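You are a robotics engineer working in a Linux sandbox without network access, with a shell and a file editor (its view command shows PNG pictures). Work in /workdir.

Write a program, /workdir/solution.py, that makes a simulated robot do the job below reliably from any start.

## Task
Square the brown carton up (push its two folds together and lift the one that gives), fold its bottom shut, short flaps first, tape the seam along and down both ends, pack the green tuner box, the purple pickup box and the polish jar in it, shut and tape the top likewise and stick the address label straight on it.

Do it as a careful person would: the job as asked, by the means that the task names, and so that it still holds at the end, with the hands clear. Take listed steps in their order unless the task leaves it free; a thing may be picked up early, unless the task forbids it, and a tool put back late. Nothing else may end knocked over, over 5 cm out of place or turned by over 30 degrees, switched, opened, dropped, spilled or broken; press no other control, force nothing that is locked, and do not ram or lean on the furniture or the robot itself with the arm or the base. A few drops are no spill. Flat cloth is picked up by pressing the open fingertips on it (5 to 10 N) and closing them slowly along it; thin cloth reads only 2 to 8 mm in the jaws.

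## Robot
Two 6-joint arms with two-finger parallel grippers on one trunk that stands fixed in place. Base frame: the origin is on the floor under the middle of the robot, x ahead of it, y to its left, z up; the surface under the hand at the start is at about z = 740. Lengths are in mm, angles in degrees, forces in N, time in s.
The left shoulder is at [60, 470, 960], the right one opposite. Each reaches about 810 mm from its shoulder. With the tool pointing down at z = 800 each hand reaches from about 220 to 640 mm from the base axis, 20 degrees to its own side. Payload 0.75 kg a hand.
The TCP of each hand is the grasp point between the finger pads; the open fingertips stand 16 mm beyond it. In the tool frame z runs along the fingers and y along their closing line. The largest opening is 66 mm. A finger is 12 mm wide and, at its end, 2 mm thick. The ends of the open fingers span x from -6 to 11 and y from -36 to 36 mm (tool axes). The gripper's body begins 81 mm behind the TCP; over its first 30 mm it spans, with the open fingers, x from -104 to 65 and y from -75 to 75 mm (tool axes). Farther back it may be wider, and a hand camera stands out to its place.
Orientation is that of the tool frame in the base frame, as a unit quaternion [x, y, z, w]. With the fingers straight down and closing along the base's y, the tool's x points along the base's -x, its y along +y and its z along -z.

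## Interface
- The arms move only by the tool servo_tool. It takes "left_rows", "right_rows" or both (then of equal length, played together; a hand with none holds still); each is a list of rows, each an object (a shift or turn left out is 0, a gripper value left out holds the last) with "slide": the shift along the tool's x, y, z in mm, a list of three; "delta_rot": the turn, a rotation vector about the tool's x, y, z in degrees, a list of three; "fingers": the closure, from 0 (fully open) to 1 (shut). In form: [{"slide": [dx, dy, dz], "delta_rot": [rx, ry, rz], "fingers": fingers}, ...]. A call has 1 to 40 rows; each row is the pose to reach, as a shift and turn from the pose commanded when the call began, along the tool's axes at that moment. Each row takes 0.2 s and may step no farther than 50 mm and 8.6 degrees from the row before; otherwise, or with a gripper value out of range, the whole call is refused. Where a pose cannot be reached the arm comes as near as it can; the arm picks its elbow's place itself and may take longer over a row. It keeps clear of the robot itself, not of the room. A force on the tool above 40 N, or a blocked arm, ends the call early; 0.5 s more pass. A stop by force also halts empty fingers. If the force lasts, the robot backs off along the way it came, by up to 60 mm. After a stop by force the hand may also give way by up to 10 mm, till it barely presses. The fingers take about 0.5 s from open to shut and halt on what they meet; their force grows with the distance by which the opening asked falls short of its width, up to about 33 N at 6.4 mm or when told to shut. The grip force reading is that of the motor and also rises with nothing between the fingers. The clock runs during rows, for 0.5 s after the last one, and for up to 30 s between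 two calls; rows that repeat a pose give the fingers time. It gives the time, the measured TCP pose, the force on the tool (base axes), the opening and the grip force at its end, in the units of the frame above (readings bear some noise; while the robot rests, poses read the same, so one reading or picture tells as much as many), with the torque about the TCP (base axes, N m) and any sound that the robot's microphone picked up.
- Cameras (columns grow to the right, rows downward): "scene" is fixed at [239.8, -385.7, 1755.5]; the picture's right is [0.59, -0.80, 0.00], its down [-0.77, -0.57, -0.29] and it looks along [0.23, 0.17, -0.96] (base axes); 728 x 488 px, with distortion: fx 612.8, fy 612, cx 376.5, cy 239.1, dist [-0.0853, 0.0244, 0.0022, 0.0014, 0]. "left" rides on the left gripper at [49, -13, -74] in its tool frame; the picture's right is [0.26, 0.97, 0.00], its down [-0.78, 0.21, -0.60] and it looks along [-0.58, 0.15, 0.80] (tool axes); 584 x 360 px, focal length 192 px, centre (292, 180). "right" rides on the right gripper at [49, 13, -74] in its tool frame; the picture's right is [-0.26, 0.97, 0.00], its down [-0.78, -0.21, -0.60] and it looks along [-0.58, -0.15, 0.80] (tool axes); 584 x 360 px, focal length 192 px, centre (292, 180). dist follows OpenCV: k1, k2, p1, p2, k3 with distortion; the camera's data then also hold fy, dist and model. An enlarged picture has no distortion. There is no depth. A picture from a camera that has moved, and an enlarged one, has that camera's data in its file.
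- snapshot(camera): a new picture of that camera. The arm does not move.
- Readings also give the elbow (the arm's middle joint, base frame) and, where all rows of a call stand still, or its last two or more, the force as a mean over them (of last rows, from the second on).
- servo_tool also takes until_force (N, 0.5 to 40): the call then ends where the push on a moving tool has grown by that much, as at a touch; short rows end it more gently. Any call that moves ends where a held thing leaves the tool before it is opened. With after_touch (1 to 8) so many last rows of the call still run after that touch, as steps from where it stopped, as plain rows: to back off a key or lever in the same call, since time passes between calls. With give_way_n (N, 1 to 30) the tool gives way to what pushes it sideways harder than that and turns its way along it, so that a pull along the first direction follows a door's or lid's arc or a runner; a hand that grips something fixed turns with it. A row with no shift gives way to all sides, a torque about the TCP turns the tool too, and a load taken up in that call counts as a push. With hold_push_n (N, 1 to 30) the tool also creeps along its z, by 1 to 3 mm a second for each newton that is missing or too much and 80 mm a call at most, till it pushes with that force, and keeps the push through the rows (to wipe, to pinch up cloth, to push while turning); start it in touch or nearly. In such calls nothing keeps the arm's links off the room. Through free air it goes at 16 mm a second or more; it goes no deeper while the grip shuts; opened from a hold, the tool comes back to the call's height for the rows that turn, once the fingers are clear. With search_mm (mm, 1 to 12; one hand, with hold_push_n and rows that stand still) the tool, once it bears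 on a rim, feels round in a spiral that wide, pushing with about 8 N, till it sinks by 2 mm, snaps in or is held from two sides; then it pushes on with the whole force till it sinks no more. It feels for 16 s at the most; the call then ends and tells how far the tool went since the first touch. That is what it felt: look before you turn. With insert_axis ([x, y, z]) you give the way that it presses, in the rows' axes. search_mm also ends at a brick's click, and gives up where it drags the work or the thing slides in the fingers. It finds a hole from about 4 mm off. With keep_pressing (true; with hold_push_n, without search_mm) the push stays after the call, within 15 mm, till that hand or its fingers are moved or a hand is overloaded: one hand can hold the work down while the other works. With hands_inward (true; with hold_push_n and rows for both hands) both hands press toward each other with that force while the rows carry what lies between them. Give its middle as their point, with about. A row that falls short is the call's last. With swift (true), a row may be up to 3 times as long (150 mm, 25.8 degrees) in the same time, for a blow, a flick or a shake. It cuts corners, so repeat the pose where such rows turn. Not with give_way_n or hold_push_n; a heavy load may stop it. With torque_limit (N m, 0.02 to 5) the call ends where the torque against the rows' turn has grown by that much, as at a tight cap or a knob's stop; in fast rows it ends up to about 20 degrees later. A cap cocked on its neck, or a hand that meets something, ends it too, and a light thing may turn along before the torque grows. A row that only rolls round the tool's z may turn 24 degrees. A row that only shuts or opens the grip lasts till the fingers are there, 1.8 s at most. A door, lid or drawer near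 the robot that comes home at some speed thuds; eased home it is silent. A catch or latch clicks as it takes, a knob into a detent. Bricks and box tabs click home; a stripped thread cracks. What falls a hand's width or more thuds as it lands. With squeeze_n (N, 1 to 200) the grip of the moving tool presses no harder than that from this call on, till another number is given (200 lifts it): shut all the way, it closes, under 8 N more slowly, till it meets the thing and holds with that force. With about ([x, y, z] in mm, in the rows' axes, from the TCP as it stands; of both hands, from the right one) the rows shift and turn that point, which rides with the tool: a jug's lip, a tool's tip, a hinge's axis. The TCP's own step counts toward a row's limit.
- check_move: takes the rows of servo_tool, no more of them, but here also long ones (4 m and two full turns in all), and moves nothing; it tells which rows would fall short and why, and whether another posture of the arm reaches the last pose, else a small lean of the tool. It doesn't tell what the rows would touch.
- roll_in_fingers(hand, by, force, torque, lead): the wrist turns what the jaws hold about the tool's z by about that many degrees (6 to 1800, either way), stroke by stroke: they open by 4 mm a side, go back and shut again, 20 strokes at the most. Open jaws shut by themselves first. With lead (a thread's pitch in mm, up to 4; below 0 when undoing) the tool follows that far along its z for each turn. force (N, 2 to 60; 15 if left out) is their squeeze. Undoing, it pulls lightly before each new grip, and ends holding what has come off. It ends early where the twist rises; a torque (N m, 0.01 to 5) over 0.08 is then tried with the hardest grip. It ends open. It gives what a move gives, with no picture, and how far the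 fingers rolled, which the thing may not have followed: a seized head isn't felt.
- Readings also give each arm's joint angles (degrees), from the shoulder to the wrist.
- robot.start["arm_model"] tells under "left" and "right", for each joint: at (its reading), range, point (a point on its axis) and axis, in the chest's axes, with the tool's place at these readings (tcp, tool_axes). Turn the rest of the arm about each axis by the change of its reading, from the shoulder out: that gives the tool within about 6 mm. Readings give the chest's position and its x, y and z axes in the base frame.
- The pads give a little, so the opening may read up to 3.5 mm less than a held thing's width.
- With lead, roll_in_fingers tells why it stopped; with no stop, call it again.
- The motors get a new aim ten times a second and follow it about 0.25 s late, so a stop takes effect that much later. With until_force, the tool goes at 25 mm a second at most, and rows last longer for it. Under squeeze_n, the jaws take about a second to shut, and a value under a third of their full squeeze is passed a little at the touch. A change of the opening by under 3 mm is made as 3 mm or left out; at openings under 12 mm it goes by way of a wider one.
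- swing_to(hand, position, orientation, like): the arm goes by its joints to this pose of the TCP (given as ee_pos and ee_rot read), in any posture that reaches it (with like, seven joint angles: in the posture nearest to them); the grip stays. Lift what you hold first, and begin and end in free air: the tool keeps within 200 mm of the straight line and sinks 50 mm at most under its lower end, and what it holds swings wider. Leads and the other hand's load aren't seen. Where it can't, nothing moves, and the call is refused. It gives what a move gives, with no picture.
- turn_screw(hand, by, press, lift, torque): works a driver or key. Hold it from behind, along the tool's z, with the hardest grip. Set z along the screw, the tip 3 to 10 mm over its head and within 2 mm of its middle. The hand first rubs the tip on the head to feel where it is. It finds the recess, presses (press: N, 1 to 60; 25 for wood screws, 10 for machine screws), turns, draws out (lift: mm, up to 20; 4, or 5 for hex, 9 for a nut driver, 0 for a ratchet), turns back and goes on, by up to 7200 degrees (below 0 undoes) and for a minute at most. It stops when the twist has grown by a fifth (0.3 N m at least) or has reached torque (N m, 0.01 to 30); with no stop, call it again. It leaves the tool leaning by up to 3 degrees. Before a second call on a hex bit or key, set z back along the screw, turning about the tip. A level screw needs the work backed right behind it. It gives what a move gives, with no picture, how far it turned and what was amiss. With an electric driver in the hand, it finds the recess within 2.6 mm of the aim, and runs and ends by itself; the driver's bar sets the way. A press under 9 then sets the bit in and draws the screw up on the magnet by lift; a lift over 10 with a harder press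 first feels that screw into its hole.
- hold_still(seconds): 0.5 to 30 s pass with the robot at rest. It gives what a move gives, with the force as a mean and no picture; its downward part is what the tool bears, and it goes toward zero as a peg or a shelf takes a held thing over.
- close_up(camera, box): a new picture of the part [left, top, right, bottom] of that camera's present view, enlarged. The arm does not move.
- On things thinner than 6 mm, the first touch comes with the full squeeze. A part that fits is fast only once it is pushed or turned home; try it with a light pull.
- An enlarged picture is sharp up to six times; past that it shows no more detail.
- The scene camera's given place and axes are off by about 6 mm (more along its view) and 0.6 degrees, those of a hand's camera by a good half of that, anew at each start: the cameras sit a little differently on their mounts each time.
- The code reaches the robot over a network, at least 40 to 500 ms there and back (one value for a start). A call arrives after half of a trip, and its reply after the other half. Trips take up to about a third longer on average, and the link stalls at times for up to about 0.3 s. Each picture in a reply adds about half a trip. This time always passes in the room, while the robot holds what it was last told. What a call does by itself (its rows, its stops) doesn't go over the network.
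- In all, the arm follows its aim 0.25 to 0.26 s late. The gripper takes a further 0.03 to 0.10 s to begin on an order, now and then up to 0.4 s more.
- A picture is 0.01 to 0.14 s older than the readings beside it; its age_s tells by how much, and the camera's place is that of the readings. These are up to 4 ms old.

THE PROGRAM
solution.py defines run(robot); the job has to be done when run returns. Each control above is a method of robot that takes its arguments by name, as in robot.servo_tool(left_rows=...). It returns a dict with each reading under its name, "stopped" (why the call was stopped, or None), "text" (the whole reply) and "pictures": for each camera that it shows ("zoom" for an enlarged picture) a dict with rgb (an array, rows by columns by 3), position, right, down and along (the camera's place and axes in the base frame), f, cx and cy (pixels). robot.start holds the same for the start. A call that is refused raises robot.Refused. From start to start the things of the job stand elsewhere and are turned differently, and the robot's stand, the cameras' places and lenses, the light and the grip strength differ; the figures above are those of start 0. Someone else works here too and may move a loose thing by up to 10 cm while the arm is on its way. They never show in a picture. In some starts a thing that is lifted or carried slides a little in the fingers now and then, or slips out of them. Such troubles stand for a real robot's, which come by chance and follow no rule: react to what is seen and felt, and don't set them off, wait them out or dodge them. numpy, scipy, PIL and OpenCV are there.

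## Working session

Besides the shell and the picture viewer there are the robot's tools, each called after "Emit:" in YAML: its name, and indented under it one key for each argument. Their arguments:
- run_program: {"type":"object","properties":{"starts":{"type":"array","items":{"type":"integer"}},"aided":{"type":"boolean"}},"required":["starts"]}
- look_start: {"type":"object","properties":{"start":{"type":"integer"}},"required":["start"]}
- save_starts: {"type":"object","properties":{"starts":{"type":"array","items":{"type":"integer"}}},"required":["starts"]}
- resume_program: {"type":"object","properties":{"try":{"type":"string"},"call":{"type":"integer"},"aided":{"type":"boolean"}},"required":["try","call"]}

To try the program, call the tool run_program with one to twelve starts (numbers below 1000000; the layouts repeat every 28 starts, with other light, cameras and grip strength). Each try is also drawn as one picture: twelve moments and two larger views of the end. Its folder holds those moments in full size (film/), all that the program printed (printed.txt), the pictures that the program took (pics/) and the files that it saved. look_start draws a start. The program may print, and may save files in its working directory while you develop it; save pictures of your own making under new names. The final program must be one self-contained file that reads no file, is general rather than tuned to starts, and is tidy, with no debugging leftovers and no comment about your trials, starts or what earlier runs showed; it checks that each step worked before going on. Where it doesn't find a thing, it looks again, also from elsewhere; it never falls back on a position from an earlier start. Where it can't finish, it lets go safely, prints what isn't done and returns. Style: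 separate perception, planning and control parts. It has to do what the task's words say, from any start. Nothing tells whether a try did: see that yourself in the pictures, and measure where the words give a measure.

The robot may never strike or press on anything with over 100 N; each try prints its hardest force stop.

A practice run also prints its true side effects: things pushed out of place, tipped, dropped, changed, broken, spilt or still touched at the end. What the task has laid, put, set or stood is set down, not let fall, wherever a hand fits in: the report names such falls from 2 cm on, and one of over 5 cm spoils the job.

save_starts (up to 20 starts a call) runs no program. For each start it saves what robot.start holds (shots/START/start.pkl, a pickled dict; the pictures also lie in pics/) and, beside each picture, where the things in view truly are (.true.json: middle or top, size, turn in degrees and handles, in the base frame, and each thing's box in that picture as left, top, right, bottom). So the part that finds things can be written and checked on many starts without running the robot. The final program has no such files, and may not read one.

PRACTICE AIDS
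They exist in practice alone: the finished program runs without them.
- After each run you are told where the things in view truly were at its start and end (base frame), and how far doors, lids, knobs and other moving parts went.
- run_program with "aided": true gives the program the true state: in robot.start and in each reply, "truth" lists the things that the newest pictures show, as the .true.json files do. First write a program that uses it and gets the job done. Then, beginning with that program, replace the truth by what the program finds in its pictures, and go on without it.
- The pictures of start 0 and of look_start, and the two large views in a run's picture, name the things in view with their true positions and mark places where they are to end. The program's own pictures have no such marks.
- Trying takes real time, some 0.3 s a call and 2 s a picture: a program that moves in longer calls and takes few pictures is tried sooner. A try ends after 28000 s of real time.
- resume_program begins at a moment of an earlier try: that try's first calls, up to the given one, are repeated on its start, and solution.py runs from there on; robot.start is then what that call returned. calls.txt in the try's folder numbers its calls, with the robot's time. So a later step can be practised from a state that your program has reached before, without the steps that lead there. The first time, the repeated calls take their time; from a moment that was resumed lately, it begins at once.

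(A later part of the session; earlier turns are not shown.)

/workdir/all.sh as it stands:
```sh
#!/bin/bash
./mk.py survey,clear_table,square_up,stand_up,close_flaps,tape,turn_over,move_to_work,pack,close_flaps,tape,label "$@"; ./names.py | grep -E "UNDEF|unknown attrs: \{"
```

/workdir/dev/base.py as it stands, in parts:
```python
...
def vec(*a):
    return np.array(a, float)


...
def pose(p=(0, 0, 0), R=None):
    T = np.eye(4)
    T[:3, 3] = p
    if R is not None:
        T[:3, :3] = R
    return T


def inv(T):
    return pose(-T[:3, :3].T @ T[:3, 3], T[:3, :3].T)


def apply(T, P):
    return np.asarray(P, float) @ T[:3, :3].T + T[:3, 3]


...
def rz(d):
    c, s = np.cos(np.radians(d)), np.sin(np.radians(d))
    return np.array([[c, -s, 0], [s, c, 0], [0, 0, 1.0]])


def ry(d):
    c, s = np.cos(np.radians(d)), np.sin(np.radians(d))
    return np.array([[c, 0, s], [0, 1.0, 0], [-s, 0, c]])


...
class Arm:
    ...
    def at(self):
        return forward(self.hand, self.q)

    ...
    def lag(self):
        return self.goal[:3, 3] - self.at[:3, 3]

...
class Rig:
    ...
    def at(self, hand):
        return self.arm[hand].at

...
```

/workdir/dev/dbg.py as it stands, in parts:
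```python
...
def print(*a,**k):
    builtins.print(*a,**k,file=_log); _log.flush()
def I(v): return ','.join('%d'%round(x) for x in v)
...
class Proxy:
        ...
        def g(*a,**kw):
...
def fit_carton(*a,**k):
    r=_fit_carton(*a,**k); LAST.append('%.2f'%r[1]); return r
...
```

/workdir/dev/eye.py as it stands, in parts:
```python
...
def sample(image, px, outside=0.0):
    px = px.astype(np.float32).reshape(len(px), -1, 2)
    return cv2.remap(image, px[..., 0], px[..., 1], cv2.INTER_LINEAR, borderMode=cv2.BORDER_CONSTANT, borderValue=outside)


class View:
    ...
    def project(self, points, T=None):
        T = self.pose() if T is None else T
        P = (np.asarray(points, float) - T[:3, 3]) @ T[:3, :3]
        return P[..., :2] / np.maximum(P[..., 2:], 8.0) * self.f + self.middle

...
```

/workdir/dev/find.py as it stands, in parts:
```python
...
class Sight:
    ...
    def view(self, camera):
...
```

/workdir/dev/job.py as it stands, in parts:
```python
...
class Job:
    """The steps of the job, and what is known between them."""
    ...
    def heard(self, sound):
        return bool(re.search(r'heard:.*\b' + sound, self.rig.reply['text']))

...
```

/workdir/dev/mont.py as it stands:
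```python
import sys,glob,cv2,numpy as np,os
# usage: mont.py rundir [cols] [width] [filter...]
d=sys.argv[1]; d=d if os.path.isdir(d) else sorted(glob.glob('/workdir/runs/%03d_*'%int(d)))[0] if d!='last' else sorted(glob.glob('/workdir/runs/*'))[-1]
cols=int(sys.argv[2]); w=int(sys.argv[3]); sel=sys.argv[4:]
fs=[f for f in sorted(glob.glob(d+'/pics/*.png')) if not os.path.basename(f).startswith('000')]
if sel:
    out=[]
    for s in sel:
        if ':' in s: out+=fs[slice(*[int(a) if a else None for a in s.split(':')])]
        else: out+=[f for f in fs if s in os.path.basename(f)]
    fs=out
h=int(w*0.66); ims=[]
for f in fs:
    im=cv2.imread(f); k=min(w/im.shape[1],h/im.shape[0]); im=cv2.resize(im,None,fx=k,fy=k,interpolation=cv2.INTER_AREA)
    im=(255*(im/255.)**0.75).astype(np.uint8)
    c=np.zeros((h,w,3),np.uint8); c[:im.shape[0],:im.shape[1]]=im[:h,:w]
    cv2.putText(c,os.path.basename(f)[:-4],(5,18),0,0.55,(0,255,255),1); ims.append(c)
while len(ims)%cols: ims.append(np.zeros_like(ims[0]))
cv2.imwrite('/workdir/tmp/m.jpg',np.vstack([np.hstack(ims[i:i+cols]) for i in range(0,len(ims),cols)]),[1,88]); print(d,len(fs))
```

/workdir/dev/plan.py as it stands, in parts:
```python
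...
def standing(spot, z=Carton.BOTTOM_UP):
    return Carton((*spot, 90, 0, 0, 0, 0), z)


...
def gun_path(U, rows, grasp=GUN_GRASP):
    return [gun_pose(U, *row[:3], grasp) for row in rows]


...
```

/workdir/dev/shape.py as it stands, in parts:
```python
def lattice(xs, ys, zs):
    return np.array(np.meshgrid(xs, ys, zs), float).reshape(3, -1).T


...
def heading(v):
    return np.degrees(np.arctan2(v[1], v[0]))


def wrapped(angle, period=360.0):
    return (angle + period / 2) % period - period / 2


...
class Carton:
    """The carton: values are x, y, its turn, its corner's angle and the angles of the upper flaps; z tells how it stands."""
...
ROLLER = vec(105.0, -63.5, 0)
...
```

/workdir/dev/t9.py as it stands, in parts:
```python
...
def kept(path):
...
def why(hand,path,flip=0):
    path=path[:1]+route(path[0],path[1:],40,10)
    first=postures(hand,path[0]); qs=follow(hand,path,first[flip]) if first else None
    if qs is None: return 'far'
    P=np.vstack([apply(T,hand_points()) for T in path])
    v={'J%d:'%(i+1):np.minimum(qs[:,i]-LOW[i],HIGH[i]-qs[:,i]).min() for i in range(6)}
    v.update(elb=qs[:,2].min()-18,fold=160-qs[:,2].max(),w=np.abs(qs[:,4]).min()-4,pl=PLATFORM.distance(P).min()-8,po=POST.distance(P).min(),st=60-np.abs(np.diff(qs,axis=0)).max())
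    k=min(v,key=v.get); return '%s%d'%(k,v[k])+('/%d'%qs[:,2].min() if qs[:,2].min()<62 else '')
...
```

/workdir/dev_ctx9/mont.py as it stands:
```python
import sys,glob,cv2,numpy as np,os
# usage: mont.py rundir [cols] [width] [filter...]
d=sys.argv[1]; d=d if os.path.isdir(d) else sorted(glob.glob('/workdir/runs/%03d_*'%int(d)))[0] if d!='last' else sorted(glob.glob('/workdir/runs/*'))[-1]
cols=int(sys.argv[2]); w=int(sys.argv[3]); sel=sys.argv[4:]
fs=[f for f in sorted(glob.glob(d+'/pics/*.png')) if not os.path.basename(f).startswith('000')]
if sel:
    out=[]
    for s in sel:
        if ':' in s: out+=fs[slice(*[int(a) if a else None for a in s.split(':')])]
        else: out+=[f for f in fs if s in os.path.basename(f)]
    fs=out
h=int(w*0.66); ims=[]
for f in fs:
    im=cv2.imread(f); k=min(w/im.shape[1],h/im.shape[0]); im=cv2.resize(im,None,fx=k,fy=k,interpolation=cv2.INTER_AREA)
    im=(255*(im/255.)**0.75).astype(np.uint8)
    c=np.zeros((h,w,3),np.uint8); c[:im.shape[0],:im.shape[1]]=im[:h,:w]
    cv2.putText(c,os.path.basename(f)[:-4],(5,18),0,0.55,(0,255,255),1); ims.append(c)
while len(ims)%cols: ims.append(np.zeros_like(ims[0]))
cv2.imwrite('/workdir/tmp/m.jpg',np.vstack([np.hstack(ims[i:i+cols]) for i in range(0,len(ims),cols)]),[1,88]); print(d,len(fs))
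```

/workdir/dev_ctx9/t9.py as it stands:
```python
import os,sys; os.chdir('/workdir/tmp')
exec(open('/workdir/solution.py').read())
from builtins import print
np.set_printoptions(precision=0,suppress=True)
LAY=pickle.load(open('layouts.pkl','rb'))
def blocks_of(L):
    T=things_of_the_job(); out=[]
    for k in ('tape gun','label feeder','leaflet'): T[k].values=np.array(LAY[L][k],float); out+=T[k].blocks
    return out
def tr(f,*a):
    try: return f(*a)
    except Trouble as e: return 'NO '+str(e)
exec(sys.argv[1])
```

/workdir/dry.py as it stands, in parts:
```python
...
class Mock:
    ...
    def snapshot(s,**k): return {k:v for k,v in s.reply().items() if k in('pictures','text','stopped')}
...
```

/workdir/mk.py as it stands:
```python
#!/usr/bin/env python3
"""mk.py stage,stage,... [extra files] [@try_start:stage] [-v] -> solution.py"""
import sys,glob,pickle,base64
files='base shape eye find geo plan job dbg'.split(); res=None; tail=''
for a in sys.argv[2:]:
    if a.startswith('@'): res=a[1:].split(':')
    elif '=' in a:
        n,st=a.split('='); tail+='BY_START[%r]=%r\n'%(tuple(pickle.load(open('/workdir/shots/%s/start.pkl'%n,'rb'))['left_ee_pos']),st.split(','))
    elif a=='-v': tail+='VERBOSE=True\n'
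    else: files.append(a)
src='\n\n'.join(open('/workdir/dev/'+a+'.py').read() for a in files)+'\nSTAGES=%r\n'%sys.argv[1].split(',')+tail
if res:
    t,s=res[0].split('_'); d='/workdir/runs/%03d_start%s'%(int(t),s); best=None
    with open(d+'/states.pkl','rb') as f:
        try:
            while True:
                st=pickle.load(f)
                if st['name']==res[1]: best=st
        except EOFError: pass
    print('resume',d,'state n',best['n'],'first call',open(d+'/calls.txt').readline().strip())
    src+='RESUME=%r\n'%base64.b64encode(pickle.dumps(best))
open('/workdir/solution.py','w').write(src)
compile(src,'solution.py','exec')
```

View /workdir/tmp/m.jpg

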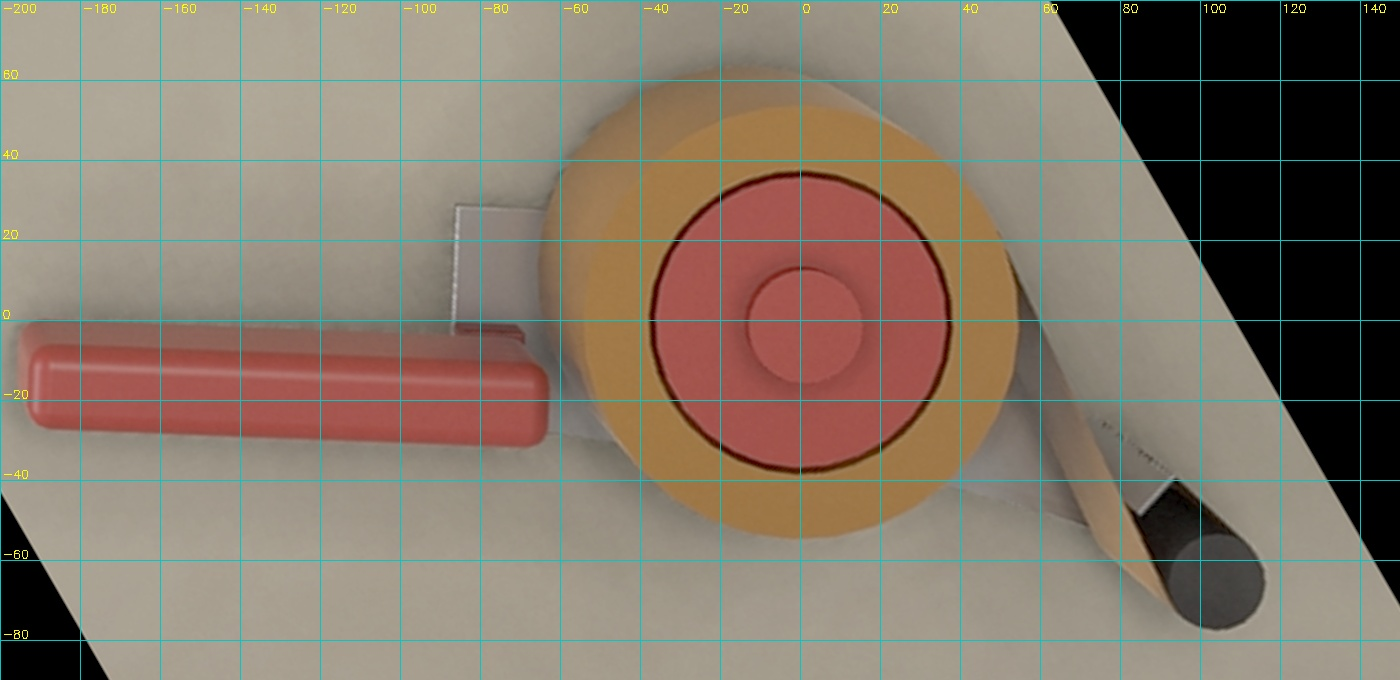

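```bash
cd /workdir; grep -h "red tape gun" runs/079_start12/log.txt runs/079_start47/log.txt| cut -c1-600; grep -n "close_flaps done" runs/079_start*/log.txt; python3 - <<'E'
import re
s=open('/workdir/mk.py').read()
s=s.replace("if st['name']==res[1]: best=st","if st['name']==res[1].rstrip('1') and not (best and res[1].endswith('1')): best=st")
open('/workdir/mk.py','w').write(s)
E
sed -n '/^def plan_work/,/^def /p' dev/plan.py
```

```text
    {'name': 'red tape gun', 'centre': [447.0, -604.0, 865.0], 'size': [307.0, 125.0, 58.0], 'yaw': 0.0, 'tilt': 15, 'foot_top_z': [799.0, 932.0], 'handles': [[356.0, -621.0, 889.0]], 'n': 257}
    {'name': 'red tape gun', 'centre': [456.0, -604.0, 867.0], 'size': [307.0, 125.0, 58.0], 'yaw': 1.0, 'tilt': 15, 'foot_top_z': [799.0, 935.0], 'handles': [[366.0, -622.0, 891.0]], 'n': 515}
    {'name': 'red tape gun', 'centre': [455.0, -613.0, 874.0], 'size': [307.0, 125.0, 58.0], 'yaw': 19.0, 'tilt': 1, 'foot_top_z': [842.0, 907.0], 'handles': [[372.0, -660.0, 876.0]], 'n': 244}
    {'name': 'red tape gun', 'centre': [460.0, -621.0, 874.0], 'size': [307.0, 125.0, 58.0], 'yaw': 19.0, 'tilt': 1, 'foot_top_z': [844.0, 904.0], 'handles': [[377.0, -668.0, 874.0]], 'n': 501}
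runs/079_start10/log.txt:70:     ~ close_flaps done #237 t=417 cpu 8: C 298,-228,876 y-61.0 t90; wall 91; Blrfb 90,90,90,90
runs/079_start10/log.txt:177:     ~ close_flaps done #491 t=825 cpu 9: C 472,-124,792 y-42.0 t90; wall 90; Blrfb 89,89,90,90; Tlrfb 90,90,90,90
runs/079_start12/log.txt:70:     ~ close_flaps done #246 t=457 cpu 8: C 313,-234,876 y-56.0 t90; wall 88; Blrfb 90,90,90,90; Tlrfb -1,0,-,2
runs/079_start12/log.txt:181:     ~ close_flaps done #504 t=905 cpu 9: C 473,-128,792 y-42.0 t90; wall 88; Blrfb 89,89,90,90; Tlrfb 90,90,90,90
runs/079_start18/log.txt:70:     ~ close_flaps done #246 t=419 cpu 7: C 304,-255,876 y-57.0 t90; wall 87; Blrfb 90,90,90,90; Tlrfb 0,-,0,2
runs/079_start44/log.txt:70:     ~ close_flaps done #232 t=394 cpu 8: C 313,-247,876 y-53.0 t90; wall 87; Blrfb 90,90,90,90
runs/079_start44/log.txt:184:     ~ close_flaps done #496 t=814 cpu 9: C 469,-127,792 y-42.0 t90; wall 87; Blrfb 89,89,90,90; Tlrfb 90,90,90,90
runs/079_start47/log.txt:69:     ~ close_flaps done #233 t=461 cpu 7: C 302,-232,876 y-59.0 t90; wall 88; Blrfb 90,90,90,90
runs/079_start47/log.txt:179:     ~ close_flaps done #490 t=950 cpu 8: C 457,-154,792 y-49.0 t90; wall 87; Blrfb 89,89,90,90; Tlrfb 90,90,90,90
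runs/079_start9/log.txt:70:     ~ close_flaps done #233 t=390 cpu 8: C 318,-233,876 y-55.0 t90; wall 89; Blrfb 90,90,90,90; Tlrfb 0,-,-1,-
runs/079_start9/log.txt:182:     ~ close_flaps done #493 t=792 cpu 9: C 497,-151,792 y-47.0 t90; wall 89; Blrfb 89,89,90,90; Tlrfb 90,90,90,90
def plan_work(z, blocks, near):
    """The place where both hands can fold and tape the standing carton."""
    def cost(spot):
        carton = standing(spot, z)
        total = shortfall(room_for(carton, blocks), 40, 12) + shortfall(spot[0], 410, 380) + np.hypot(*np.subtract(spot[:2], near)) / 600
        for part in (lambda: min(back_flap_cost(carton, grasp, blocks) for grasp in BACK_GRASPS), lambda: pressing_cost(carton), lambda: tape_cost(carton),
                     lambda: min(front_flap_cost(carton, grasp, blocks) for grasp in FRONT_GRASPS),
                     lambda: min(holding_cost(carton, grasp, blocks) for grasp in BACK_HOLDS)):
            total += part() if total < 8 else 4
        return total

    spot = best([(x, y, turn) for x in (380, 400, 420, 440) for y in range(-220, -90, 20) for turn in (30, 37, 44, 51, 58)], cost, 'find room to work', 12)
    print('plan work', spot, '%.1f' % cost(spot))
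    return spot


BALANCE = pose((0, 0, 24))


def carrying(M, hand, slope, roll):
```

```bash
cd /workdir; cat > dev/x.py <<'E'
def true_U():
    t=TRUTH['brown carton']; c=JOB.carton; yaw=t['yaw']+90; a=(TRUTH.get('right wall') or TRUTH.get('left wall'))['now']
    p=np.array(t['centre'],float)+rz(yaw)@vec(88.5*np.sin(np.radians(a)),-85*np.cos(np.radians(a)),0)*(1 if c.z==Carton.BOTTOM_UP else -1)
    yaw=c.values[2]+wrapped(yaw-c.values[2],180)
    return Carton((*p[:2],yaw,a,90,90,90,90),c.z).seam
def show_gun(U):
    rig=JOB.rig; A=rig.arm['right']; g=inv(U)@A.at@inv(JOB.on_gun); rip=JOB.heard('rip')
    rig.robot.snapshot(camera='scene'); t=TRUTH['red tape gun']; V=true_U()
    c,h=apply(inv(V),t['centre']),apply(inv(V),t['handles'][0]); d=h-c
    lean=np.degrees(np.arctan2(d[0],d[2]))-np.degrees(np.arctan2(16,94)); side=np.degrees(np.arcsin(d[1]/np.linalg.norm(d)))
    down=-(ry(lean)@Z); r=c+down*141-55.5*np.cross(Y,down); r[1]=c[1]-d[1]*(141*94-55.5*16)/(94**2+16**2)
    m=apply(inv(V)@A.at@inv(JOB.on_gun),ROLLER)
    print('  gun #%d %s phi %.0f lag %s w %.0f'%(rig.robot.n,I(apply(g,ROLLER)),np.degrees(np.arctan2(-g[0,0],-g[2,0])),I(A.lag@U[:3,:3]),A.width),'rip'*rip,'| inV',I(m),'true',I(r),'lean %.0f side %.0f tilt %d'%(lean,side,t['tilt']),'dyaw %.0f'%wrapped(heading(V[:3,0])-heading(U[:3,0])), 'y%d'%wrapped(t['yaw']-heading(V[:3,0]),180))
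_roll=Job.roll
def roll(self,U,rows,step=6.0):
    for a,b in zip(rows,rows[1:]): _roll(self,U,[a,b],step)
Job.roll=roll
E
./mk.py tape x @79_12:close_flaps1
```

```text
resume /workdir/runs/079_start12 state n 246 first call 1 2.9 s servo_tool
```

Emit:
resume_program:
  try: "079_start12"
  call: 246
  aided: true

```text
start 12: the program ran to its end; ended at 601 s after 108 calls; force stops 0; side effects: pc pickup is still touched; pc tuners is still touched; pc polish is still touched; picture: runs/083_start12/film.png
truly, at the start (base frame, mm): brown carton middle [415.0, -204.0, 742.0], turned -97.0 degrees; green tuner box middle [304.0, 134.0, 757.0], turned -65.0 degrees; brown carton inside top [371.0, -199.0, 828.0], turned -97.0 degrees; purple pickup box middle [341.0, 10.0, 759.0], turned -11.0 degrees; polish jar middle [473.0, 264.0, 761.0], turned -149.0 degrees; address label middle [459.0, 62.0, 815.0], turned -57.0 degrees; brown carton left bottom flap middle [330.0, -158.0, 749.0], turned to 0.0 degrees (shut 90.0, open 0.0); brown carton left wall middle [419.0, -169.0, 749.0], turned to 2.0 degrees (shut 90.0, open 0.0); brown carton front bottom flap middle [322.0, -193.0, 742.0], turned to 0.0 degrees (shut 90.0, open 0.0); brown carton left top flap middle [509.0, -180.0, 749.0], turned to 0.0 degrees (shut 90.0, open 0.0); brown carton back bottom flap middle [301.0, -361.0, 752.0], turned to 0.0 degrees (shut 90.0, open 0.0); brown carton front top flap middle [508.0, -216.0, 742.0], turned to 0.0 degrees (shut 90.0, open 0.0); brown carton back wall middle [394.0, -373.0, 752.0], turned to 178.0 degrees (shut 90.0, open 0.0); brown carton back top flap middle [488.0, -384.0, 752.0], turned to 0.0 degrees (shut 90.0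, open 0.0); label feeder middle [510.0, 95.0, 777.0], turned -57.0 degrees
truly, at the end (base frame, mm): brown carton middle [302.0, -227.0, 876.0], turned -60.0 degrees; green tuner box middle [7.0, -82.0, 850.0], turned 0.0 degrees; brown carton inside top [377.0, -183.0, 921.0], turned -60.0 degrees; purple pickup box middle [9.0, 82.0, 852.0], turned 179.0 degrees; polish jar middle [9.0, 0.0, 854.0], turned -149.0 degrees; address label middle [459.0, 62.0, 815.0], turned -57.0 degrees; brown carton left bottom flap middle [338.0, -117.0, 923.0], turned to 90.0 degrees (shut 90.0, open 0.0); brown carton right bottom flap middle [419.0, -252.0, 923.0], turned to 90.0 degrees (shut 90.0, open 0.0); brown carton left wall middle [317.0, -79.0, 876.0], turned to 88.6 degrees (shut 90.0, open 0.0); brown carton back bottom flap middle [417.0, -164.0, 927.0], turned to 90.3 degrees (shut 90.0, open 0.0); brown carton right wall middle [440.0, -289.0, 876.0], turned to 88.6 degrees (shut 90.0, open 0.0); brown carton front bottom flap middle [340.0, -205.0, 927.0], turned to 90.2 degrees (shut 90.0, open 0.0); brown carton back wall middle [454.0, -142.0, 876.0], turned to 91.4 degrees (shut 90.0, open 0.0); brown carton left top flap middle [316.0, -79.0, 787.0], turned to -1.0 degrees (shut 90.0, open 0.0); label feeder middle [510.0, 95.0, 777.0], turned -57.0 degrees; brown carton right top flap middle [440.0, -289.0, 786.0], turned to 0.3 degrees (shut 90.0, open 0.0)
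truly, parts that move: brown carton left bottom flap turns from 90 (shut) to 0 (open) degrees: 0 at the start, -2.6 to 123.8 on the way, 90 at the end; brown carton left wall turns from 90 (shut) to 0 (open) degrees: 2 at the start, 2 to 135 on the way, 88.6 at the end; brown carton front bottom flap turns from 90 (shut) to 0 (open) degrees: 0 at the start, -1 to 90.3 on the way, 90.2 at the end; brown carton left top flap turns from 90 (shut) to 0 (open) degrees: 0 at the start, -1.2 to 0 on the way, -1 at the end; brown carton back bottom flap turns from 90 (shut) to 0 (open) degrees: 0 at the start, -1.4 to 90.3 on the way, 90.3 at the end; brown carton front top flap turns from 90 (shut) to 0 (open) degrees: 0 at the start, 0 to 17.9 on the way, 3.8 at the end; brown carton back wall turns from 90 (shut) to 0 (open) degrees: 178 at the start, 45 to 178 on the way, 91.4 at the end; brown carton back top flap turns from 90 (shut) to 0 (open) degrees: 0 at the start, -0.3 to 2.1 on the way, 1.8 at the end
```

```bash
cd /workdir; cut -c1-170 runs/083_start12/log.txt
```

```text
   see #250 0.86 386,-187,34,89,90,90,90,90 err -1,0,0,1
plan (30, -68, 5.75) [140, 30, 0]
[gun] #256 t=480 | R 418,-618,858 lag 0,-3,5 F 2,1,-12 w 22
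   gun err 9,-10,-5
     ~  C 314,-234,876 y-56.0 t90; wall 88; Blrfb 90,-,90,90; Tlrfb -1,0,3,2
    {'name': 'red tape gun', 'centre': [446.0, -604.0, 866.0], 'size': [307.0, 125.0, 58.0], 'yaw': 0.0, 'tilt': 15, 'foot_top_z': [798.0, 933.0], 'handles': [[356.0, -62
   gunfit -1,0,0,0,-13,0 45 0.59; 0,0,0,0,-13,0 47 0.62; 0,0,-1,0,9,0 4 0.05;
  gun #264 -137,-1,-52 phi -34 lag 1,0,0 w 22  | inV -135,0,-52 true -141,2,-52 lean -34 side 1 tilt 91 dyaw -0 y-3
  gun #266 -127,-2,-49 phi -35 lag -6,2,-1 w 22  | inV -126,-1,-49 true -133,2,-51 lean -34 side 1 tilt 91 dyaw -0 y-2
  gun #268 -131,-1,-49 phi -35 lag -3,0,-1 w 22  | inV -122,1,-49 true -133,4,-55 lean -32 side 1 tilt 91 dyaw -0 y-2
  gun #270 -132,0,-50 phi -35 lag -2,-1,-1 w 22  | inV -118,2,-50 true -133,4,-61 lean -30 side 1 tilt 91 dyaw -0 y-3
  gun #272 -132,1,-50 phi -34 lag -2,-2,-1 w 23  | inV -115,3,-50 true -133,4,-64 lean -28 side 1 tilt 91 dyaw -0 y-3
  gun #274 -130,-1,-25 phi -31 lag -3,0,-1 w 23 rip | inV -113,0,-25 true -134,1,-39 lean -24 side 2 tilt 91 dyaw -0 y-4
  gun #276 -129,-1,1 phi -27 lag -3,0,-2 w 23  | inV -112,0,1 true -133,2,-11 lean -20 side 1 tilt 91 dyaw -0 y-4
  gun #280 -141,1,-51 phi -34 lag 5,-2,-2 w 22  | inV -124,2,-51 true -133,4,-58 lean -31 side 1 tilt 91 dyaw -0 y-3
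  gun #282 -134,0,-49 phi -34 lag -1,0,-3 w 23  | inV -117,1,-49 true -134,2,-64 lean -28 side 1 tilt 91 dyaw -0 y-3
  gun #284 -131,-1,-24 phi -31 lag -2,0,-2 w 23  | inV -114,0,-24 true -132,1,-38 lean -24 side 1 tilt 91 dyaw -0 y-3
  gun #286 -130,-3,2 phi -27 lag -2,1,-3 w 23 rip | inV -113,-1,2 true -132,-1,-12 lean -21 side 2 tilt 91 dyaw -0 y-4
   felt 16,0,0
  gun #288 -124,-4,24 phi -24 lag -5,1,-8 w 23 rip | inV -107,-3,24 true -126,-1,12 lean -17 side 2 tilt 91 dyaw -0 y-5
  gun #290 -116,-6,33 phi -17 lag -7,4,-6 w 22  | inV -98,-4,33 true -108,-3,28 lean -15 side 2 tilt 91 dyaw -0 y-5
  gun #292 -104,-1,27 phi -12 lag -6,1,0 w 22  | inV -87,0,27 true -95,1,22 lean -10 side 1 tilt 91 dyaw -0 y-5
  gun #294 -95,1,19 phi -11 lag -3,0,0 w 22 rip | inV -77,2,19 true -82,4,17 lean -10 side 0 tilt 90 dyaw -0 y-3
  gun #296 -36,3,18 phi -12 lag -3,-2,0 w 22 rip | inV -19,5,18 true -18,8,17 lean -14 side -0 tilt 90 dyaw -0 y0
  gun #298 25,1,17 phi -13 lag -3,-1,1 w 22 rip | inV 43,4,17 true 44,6,17 lean -14 side 0 tilt 90 dyaw -0 y-1
     ~  C 314,-234,876 y-56.0 t90; wall 88; Blrfb 90,-,90,90; Tlrfb -1,0,3,2
[steady] #302 t=532 | L 411,-116,938 lag 4,1,-1 F 11,-12,22 w 0
  gun #304 55,0,17 phi 6 lag -4,0,1 w 22 rip | inV 66,2,17 true 71,0,17 lean 4 side 1 tilt 90 dyaw -4 y7
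  gun #306 82,3,15 phi 30 lag -5,-3,-1 w 22 rip | inV 93,6,15 true 91,5,15 lean 30 side 2 tilt 90 dyaw -4 y4
  gun #308 107,3,12 phi 56 lag -2,-3,0 w 22 rip | inV 118,8,12 true 113,9,14 lean 57 side 4 tilt 90 dyaw -4 y4
     ~  C 302,-227,876 y-60.0 t90; wall 88; Blrfb 90,-,90,90; Tlrfb -1,0,3,1
  gun #311 111,2,12 phi 56 lag -1,-3,1 w 22  | inV 122,8,12 true 118,9,14 lean 57 side 4 tilt 90 dyaw -4 y4
  gun #313 116,2,12 phi 56 lag -2,-2,0 w 22  | inV 127,8,12 true 122,9,14 lean 57 side 4 tilt 90 dyaw -4 y4
  gun #315 125,3,7 phi 55 lag -4,-4,3 w 22  | inV 136,10,7 true 134,12,7 lean 55 side 2 tilt 90 dyaw -4 y3
  gun #317 131,3,5 phi 55 lag -4,-3,5 w 22  | inV 142,10,5 true 139,12,4 lean 55 side 2 tilt 90 dyaw -4 y2
   edge 12,0,0
  gun #319 142,2,-1 phi 57 lag -2,-1,2 w 22  | inV 149,10,-1 true 145,13,-2 lean 58 side 1 tilt 90 dyaw -4 y2
  gun #321 138,0,-11 phi 59 lag 1,1,-1 w 22  | inV 145,8,-11 true 142,11,-13 lean 59 side 1 tilt 90 dyaw -4 y2
  gun #323 135,1,-14 phi 60 lag 3,1,-3 w 22  | inV 142,8,-14 true 139,10,-16 lean 60 side 2 tilt 90 dyaw -4 y2
   wall 12,0,0
  gun #325 133,2,-33 phi 60 lag 3,0,2 w 22  | inV 140,9,-33 true 139,9,-36 lean 59 side 2 tilt 90 dyaw -4 y1
  gun #327 133,2,-49 phi 56 lag 3,1,2 w 22  | inV 140,8,-49 true 138,10,-53 lean 55 side 1 tilt 90 dyaw -4 y1
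    330 heard: snap
  gun #331 132,2,-50 phi 44 lag 5,0,1 w 22  | inV 139,8,-50 true 140,9,-55 lean 42 side 1 tilt 89 dyaw -4 y1
     ~  C 302,-227,876 y-60.0 t90; wall 88; Blrfb 90,-,90,90; Tlrfb -1,0,3,1
     ~ tape done #354 t=598 cpu 3: C 302,-227,876 y-60.0 t90; wall 88; Blrfb 90,90,90,90; Tlrfb -1,0,-,-
```

```bash
cd /workdir; python3 dev/mont.py runs/083_start12 4 480 zoom
```

```text
runs/083_start12 4
```

View /workdir/tmp/m.jpg

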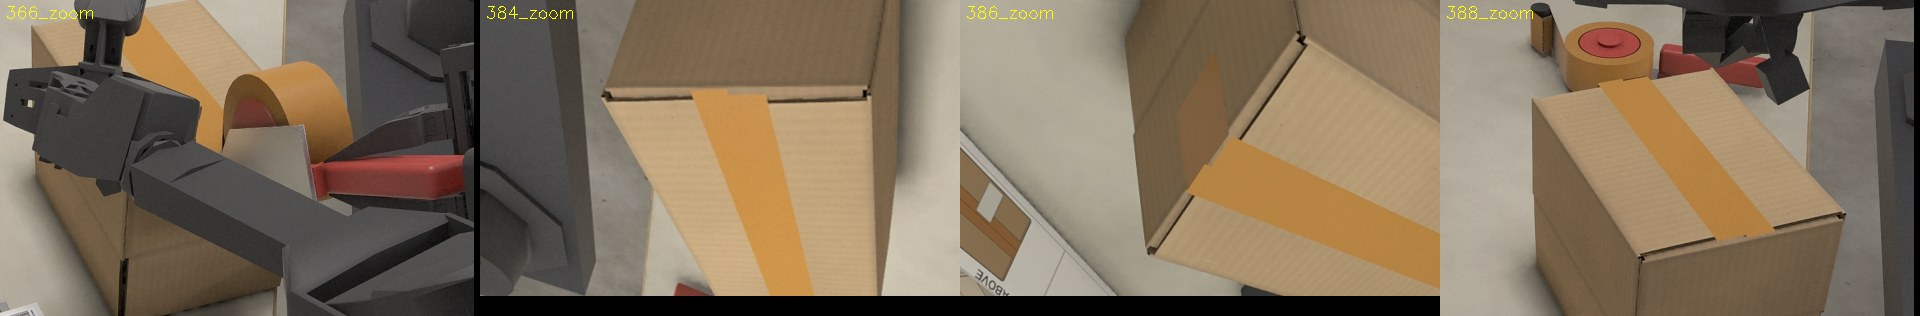

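```bash
cd /workdir; cat > tmp/q.py <<'E'
import glob
np.set_printoptions(precision=0,suppress=True,linewidth=250)
def prof(view,U,P,n):
    T=view.pose(); W=apply(U,P); ray=T[:3,3]-W; cosv=(ray@(U[:3,:3]@n))/np.linalg.norm(ray,axis=1)
    ys=vec(-58,-48,-9,-4,4,9,48,58)
    px=view.project(W[:,None]+ys[None,:,None]*U[:3,1])
    t=sample(view.tones,px); w=t[...,0]-t[...,1]; hid=sample(view.hidden,px,1).any(1)
    d=np.minimum(w[:,2:4].mean(1),w[:,4:6].mean(1))-np.median(w[:,[0,1,6,7]],axis=1)
    return np.where(hid,-0.99,d),cosv.mean()
for f in sorted(glob.glob('/workdir/runs/079_*/keep_tape.pkl')+glob.glob('/workdir/runs/083_*/keep_tape.pkl')):
    for views,values,z in kept(f):
        c,a=fit_carton(views,Carton(values,z)); U=c.seam
        print(f.split('/')[3],int(z),'%.2f'%a)
        for name,P,n in (('R',lattice((-123.5,),(0,),np.arange(-4,-75,-7)),-X),('L',lattice((123.5,),(0,),np.arange(-4,-75,-7)),X),('T',lattice(np.arange(-114,115,19),(0,),(5.75,)),Z)):
            for v in views:
                d,cs=prof(v,U,P,n)
                if cs>0.15: print('  ',name,v.camera[0],'%.2f'%cs,I(100*d))
E
./all.sh; python3 dev/t9.py "$(cat tmp/q.py)"
```

```text
079_start10 876 0.93
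   R r 0.39 38,19,22,22,22,21,20,17,7,2,1
   R s 0.63 38,38,39,39,38,40,36,36,2,4,-4
   L l 0.56 1,0,0,1,1,-1,0,0,0,1,1
   T l 0.60 51,68,66,68,69,71,72,73,72,71,71,70,68
   T r 0.60 71,65,69,66,67,69,69,68,66,68,68,65,67
   T s 0.31 55,51,51,51,49,49,50,49,45,45,45,44,39
079_start12 876 0.91
   R r 0.38 2,1,0,1,7,26,35,26,7,1,0
   L l 0.52 1,-3,-1,0,-1,-1,0,-1,-1,0,-99
   L s 0.66 1,0,1,2,-1,-1,-1,-2,0,-1,-2
   T l 0.62 -99,50,68,69,70,70,70,72,72,72,71,67,1
   T r 0.60 -1,71,71,71,70,70,72,71,70,71,70,55,0
   T s 0.55 -99,62,70,71,69,68,68,70,72,69,75,67,-1
079_start12 793 0.99
   R r 0.17 33,19,5,4,3,4,4,4,3,3,2
   L l 0.39 2,0,-1,-2,2,0,-1,0,-2,-99,-99
   L s 0.49 5,0,-1,-1,-1,2,-1,-1,1,1,-1
   T l 0.62 63,63,67,69,70,72,73,74,75,75,73,69,67
   T r 0.60 72,69,71,70,69,72,71,72,71,72,71,71,73
   T s 0.60 -99,-99,-99,-99,-99,74,-99,-99,-99,-99,76,71,72
079_start44 876 0.96
   R r 0.35 25,19,16,22,16,19,18,8,3,-2,-1
   L l 0.50 1,0,0,0,0,1,0,0,-1,0,1
   L s 0.17 0,1,1,0,-1,-1,-1,-1,0,1,1
   T l 0.61 74,69,69,70,72,74,75,76,75,74,73,69,1
   T r 0.60 69,72,71,69,70,72,72,70,74,68,70,47,1
   T s 0.95 57,52,47,42,35,27,19,10,1,-8,-16,-21,-1
079_start44 793 0.99
   R r 0.17 41,36,17,13,11,8,8,6,4,3,6
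   L l 0.39 61,53,51,47,43,40,38,40,25,5,-2
   L s 0.17 -19,-15,-10,-4,2,4,4,4,5,6,5
   T l 0.60 -99,65,67,69,71,73,75,75,75,76,75,73,71
   T r 0.60 71,69,69,68,76,67,71,71,68,68,69,66,77
   T s 0.95 54,53,48,43,38,32,25,17,8,-1,-10,-17,-21
079_start47 876 0.97
   R r 0.42 37,33,30,28,31,31,29,21,3,0,0
   L l 0.55 61,61,54,58,59,57,56,49,3,0,0
   T l 0.61 67,67,66,69,68,69,70,72,74,71,70,67,67
   T r 0.60 69,69,70,68,70,70,70,71,69,69,67,67,62
   T s 0.93 56,51,48,47,46,44,42,40,39,37,38,36,37
079_start47 793 0.97
   R r 0.27 28,14,9,10,9,9,10,10,9,8,8
   L l 0.47 76,72,68,67,62,60,54,47,32,24,18
   L s 0.20 7,7,5,3,2,1,-2,-4,-5,-3,-1
   T l 0.60 61,61,64,65,66,68,69,72,72,73,73,70,70
   T r 0.60 67,68,67,68,67,68,67,70,69,69,68,66,70
   T s 0.93 57,56,52,50,47,49,44,42,37,35,30,32,26
079_start9 876 0.90
   R r 0.39 27,30,32,29,28,27,26,21,8,0,1
   L l 0.54 75,78,76,75,75,74,72,65,10,0,0
   T l 0.60 65,69,69,70,71,72,72,75,74,74,72,68,66
   T r 0.61 75,68,70,70,72,70,72,71,72,70,71,69,71
   T s 0.97 11,5,4,3,6,7,14,18,23,27,33,35,42
079_start9 793 0.97
   R r 0.24 23,9,10,6,5,6,6,6,7,8,8
   L l 0.44 49,46,42,40,36,32,30,27,27,25,21
   T l 0.60 57,62,65,68,69,71,72,73,75,74,74,73,71
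   T r 0.60 71,70,70,70,70,68,70,72,71,69,72,71,72
   T s 0.97 39,36,29,26,22,18,15,17,16,21,21,24,29
083_start12 876 0.90
   R r 0.39 31,24,26,24,26,25,25,20,8,1,0
   L l 0.52 1,1,1,-1,-1,1,0,1,-1,-1,-99
   L s 0.66 0,-1,0,1,-1,-1,-1,-2,0,1,2
   T l 0.62 -99,66,67,70,72,71,73,72,70,71,68,65,63
   T r 0.60 72,70,71,71,70,71,71,71,71,70,70,69,64
   T s 0.55 -99,68,70,69,69,68,69,67,71,70,74,72,70
```

```bash
cd /workdir; grep -h "plan work" runs/079*/log.txt | sort | uniq -c; cat > tmp/q.py <<'E'
for z in (Carton.BOTTOM_UP,Carton.TOP_UP):
  for spot in ((380,-200,30),(400,-180,37),(420,-200,44),(400,-220,51),(420,-160,44),(400,-140,51),(420,-200,58),(380,-160,37)):
    U=standing(spot,z).seam
    print(int(z),spot,*['%d:%s'%(l,why('right',gun_path(U,[(-165,-46,l),(-135,-46,l),(-135,0,l)]))) for l in (-34,-42,-50,-58,-66)],'| along',why('right',gun_path(U,[(20,17,-12),(70,17,15),(110,17,35),(130,12,45),(135,0,55)])))
E
python3 dev/t9.py "$(cat tmp/q.py)"
```

```text
      3 plan work (400, -200, 30) 1.0
      2 plan work (400, -200, 30) 1.1
      1 plan work (400, -200, 37) 1.4
      1 plan work (400, -200, 37) 1.5
      1 plan work (400, -220, 30) 1.4
      3 plan work (420, -180, 44) 1.2
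      3 plan work (420, -180, 44) 1.3
      2 plan work (440, -200, 37) 1.2
876 (380, -200, 30) -34:fold51 -42:J2:51 -50:J2:44 -58:J2:37 -66:J2:31 | along J1:17
876 (400, -180, 37) -34:J2:47 -42:J2:41 -50:J2:34 -58:J2:28 -66:J2:21 | along J1:16
876 (420, -200, 44) -34:J2:34 -42:J2:26/58 -50:J2:19/50 -58:J2:11/42 -66:J2:2/32 | along J1:16
876 (400, -220, 51) -34:J2:28/55 -42:J2:19/44 -50:J2:8/30 -58:far -66:far | along J1:10
876 (420, -160, 44) -34:J2:35 -42:J2:28/61 -50:J2:21/55 -58:J2:14/48 -66:J2:6/41 | along J1:16
876 (400, -140, 51) -34:J2:31/59 -42:J2:23/51 -50:J2:14/42 -58:J2:5/30 -66:far | along J1:11
876 (420, -200, 58) -34:far -42:far -50:far -58:far -66:far | along J1:11
876 (380, -160, 37) -34:J2:51 -42:J2:45 -50:J2:38 -58:J2:32 -66:J2:26 | along J1:14
793 (380, -200, 30) -34:fold45 -42:J2:41 -50:J2:34 -58:J2:27 -66:J2:20 | along w13
793 (400, -180, 37) -34:J2:40 -42:J2:33 -50:J2:26 -58:J2:18 -66:J2:11 | along w13
793 (420, -200, 44) -34:J2:28 -42:J2:20 -50:J2:12/53 -58:J2:3/42 -66:J2:-8/26 | along w14
793 (400, -220, 51) -34:J2:23 -42:J2:14/51 -50:J2:3/36 -58:far -66:far | along J1:10
793 (420, -160, 44) -34:J2:30 -42:J2:22 -50:J2:14/58 -58:J2:6/48 -66:J2:-3/37 | along w14
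793 (400, -140, 51) -34:J2:26 -42:J2:17/57 -50:J2:8/46 -58:J2:-2/31 -66:far | along J1:11
793 (420, -200, 58) -34:J2:5/28 -42:far -50:far -58:far -66:far | along J1:11
793 (380, -160, 37) -34:J2:44 -42:J2:37 -50:J2:30 -58:J2:22 -66:J2:15 | along w12
```

```bash
cd /workdir; cat > tmp/tp3.py <<'E'
import glob,cv2,numpy as np,sys
fs=sorted(glob.glob('/workdir/runs/079_start47/pics/*_zoom.png'))[8:18]
ims=[]
for f in fs:
    im=cv2.resize(cv2.imread(f),(320,210),interpolation=cv2.INTER_AREA); im=(255*(im/255.)**0.75).astype(np.uint8); cv2.putText(im,f[-12:-4],(3,14),0,0.45,(0,255,255),1); ims.append(im)
cv2.imwrite('/workdir/tmp/m.jpg',np.vstack([np.hstack(ims[i:i+5]) for i in (0,5)]),[1,88])
E
python3 tmp/tp3.py; sed -n '/^PACKING/,$p' dev/plan.py; cat dev/geo.py | sed -n '/^def way_round/,/^def shortfall/p'
```

```text
PACKING = {'polish jar': (-58, 0), 'green tuner box': (48, 0), 'purple pickup box': (48, ITEMS['green tuner box'][2])}


def wall_blocks(carton):
    """The open carton's walls, with their flaps upright, and the room outside them."""
    return [Block(carton.frame @ F @ pose((0, (CARD - 150) / 2, FLAP / 2)), (length + 300, 150, WALL + FLAP + 2)) for F, length in wall_frames(90)]


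def packed_frame(carton, name, turn):
    x, height = PACKING[name]
    return place(*apply(carton.frame, (x, 0, 0))[:2], heading(carton.frame[:, 0]) + turn, FLOOR + height)


def packing_path(T):
    return [shifted(T, z * Z) for z in (225 - (T[2, 3] - FLOOR - 26), 110, 75, 40, 0)]


def packing_cost(hand, T, blocks):
    path = packing_path(T)
    return strain(hand, path) + shortfall(clearance(path[1:], blocks), 10, 2)


def packings(hand, carton, name, blocks):
    """The grasps by which a thing can be set in the carton: each with its cost and the thing's turn there."""
    out, known = [], {}
    for grasp, cost in grasps_of(name):
        if abs(grasp[2, 1]) < 0.01:
            turns = [t - heading(grasp[:3, 1]) for t in (90, 270)]
            poses = [packed_frame(carton, name, t) @ grasp for t in turns]
            for T in poses:
                key = tuple(T.round(2).ravel() + 0.0)
                known[key] = known[key] if key in known else packing_cost(hand, T, blocks)
            out.append(min(((grasp, cost + known[tuple(T.round(2).ravel() + 0.0)], t) for T, t in zip(poses, turns)), key=lambda o: o[1]))
    return [option for option in out if option[1] < 6]


ON_FEEDER = pose((-60, 0, FEEDER[2]))


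def label_pose(F, pinch, slope, back=0.0, up=0.0):
    """The left hand's fingertips, one above the other, on a label; pinch gives their place along its edge, their azimuth and roll."""
    along, azimuth, roll = pinch
    return F @ fingertip_pose(vec(-14, along, up) - back * direction(azimuth), level(azimuth, slope, roll), Z)


def peeling_path(F, pinch, slope):
    return [label_pose(F, pinch, slope, *step) for step in ((40, 70), (35, 6), (0, 0), (4, 10), (14, 26), (35, 70))]


def laying_path(F, pinch, slope):
    """The label's far edge touches down first; then the fingertips come down round it, and slide out."""
    far = ((cuboid(LABEL) - (-14, pinch[0], 0)) @ direction(pinch[1])).max()
    drop, short = far * np.sin(np.radians(slope)), far * (1 - np.cos(np.radians(slope)))
    return [label_pose(F, pinch, slope, *step)
            for step in ((0, 90), (-short, drop + 12), (-short, drop), (-short / 4, drop / 2), (0, 4), (30, 9), (45, 60))]


def label_place(carton, shift):
    return carton.seam @ pose((shift, -42, SURFACE), rz(180))


def plan_label(feeder, carton, blocks):
    """The pinch on the label, the hand's slope at the feeder and at the carton, and the label's shift from the carton's middle."""
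    body = body_block(carton)

    def taking(pinch, slope):
        path = peeling_path(feeder.frame @ ON_FEEDER, pinch, slope)
        return strain('left', path) + slope / 60 + shortfall(clearance(path, blocks + [body, TOP], 30), 14, 4), slope

    def laying(pinch, slope, shift):
        path = laying_path(label_place(carton, shift), pinch, slope)
        return (strain('left', path) + shortfall(clearance(path, blocks + feeder.blocks, 0), 14, 4) + slope / 60 + shift / 60
                + shortfall(body.distance(apply(path[4], BODY)).min(), 8, 2)), slope, shift

    def plan(pinch):
        take = min(taking(pinch, slope) for slope in (12, 18, 26, 34))
        lay = min(laying(pinch, slope, shift) for slope in LAYING_SLOPES for shift in (0, 14))
        return take[0] + lay[0] + abs(pinch[1]) / 80, pinch, take[1], *lay[1:]

    pinches = [(along, azimuth, roll) for along, azimuth in PINCHES for roll in (90, -90)]
    return best([plan(pinch) for pinch in pinches], lambda p: p[0], 'take the label', 12)[1:]


LAYING_SLOPES = (18, 26, 34, 44)
PINCHES = ((0, 20), (0, 0), (0, -20), (10, -35), (20, -50), (20, -65))


def plan_dabbing(F, laid):
    """How the right hand stands to press the label on, clear of the left one."""
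    left = arm_blocks('left', postures('left', laid)[0])[2:4]

    def cost(way):
        path = [reaching(F, (12, 0, z), way) for z in (110, 0)]
        return strain('right', path) + shortfall(clearance(path, left), 25, 8) + (70 - way[1]) / 50

    return best([(180, down, roll) for down in (45, 55, 65) for roll in (0, 180)], cost, 'press the label on', 12)
def way_round(hand, qa, qb, blocks, held=None, attempt=0):
    """Joint angles that take an arm from qa to qb clear of the obstacles."""
    room = 25.0 + 15 * attempt
    points = hand_points() if held is None else np.vstack([hand_points(), held])
    blocks = blocks + [TOP, PLATFORM, POST, column(hand)]

    def free(q):
        _, fore, _, tool = links(hand, q)
        P = np.vstack([apply(tool, points), apply(fore, FOREARM)])
        return np.array([b.distance(P).min() for b in blocks]), tool[:3, 3]

    (ca, pa), (cb, pb) = free(qa), free(qb)

    def steps(a, b):
        n = int(np.ceil(np.max(np.abs(b - a) / (3, 3, 4, 6, 6, 6)))) + 1
        return np.linspace(a, b, n + 1)[1:]

    def passable(a, b):
        qs = steps(a, b)
        for q in qs[np.argsort(np.arange(len(qs)) % 4, kind='stable')]:
            c, p = free(q)
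            need = np.minimum(room, np.minimum(ca + 0.15 * np.linalg.norm(p - pa), cb + 0.15 * np.linalg.norm(p - pb)) - 3)
            if (c < need).any():
                return False
        return True

    def length(qs):
        return np.linalg.norm(np.diff(qs, axis=0) * (1, 1, 1, 0.6, 0.6, 0.4), axis=1).sum()

    if passable(qa, qb):
        return list(steps(qa, qb))
    rng = np.random.default_rng(attempt)
    low, high = vec(-25, -45, 20, -150, 8, -172), vec(100, 68, 150, 150, 118, 172)
    for spread in (0.5, 1.0, 1.6):
        near = [[q] + [v for v in (np.clip(q + spread * rng.normal((0, -14, 0, 0, -8, 0), (16, 14, 14, 14, 22, 14)), low, high)
                                   for _ in range(30)) if passable(q, v)] for q in (qa, qb)]
        for way in sorted(([qa, a, b, qb] for a in near[0] for b in near[1]), key=length)[:150]:
            if passable(way[1], way[2]):
                return [q for a, b in zip(way, way[1:]) if a is not b for q in steps(a, b)]
    raise Trouble('the %s arm finds no way round' % hand)


def looking(hand, target, azimuth, down, distance, roll=0.0):
    """The pose in which a hand's camera sees a target beyond the fingertips, along the given direction."""
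    R = level(azimuth, down, roll) @ ry(9)
    return pose(np.asarray(target, float) - distance * direction(azimuth, down) - R @ vec(49, -13 * SIDE[hand], -74), R)


def bearing(hand, point):
    return heading(np.asarray(point)[:2] - (60, 470 * SIDE[hand]))


def shortfall(value, enough, least):
```

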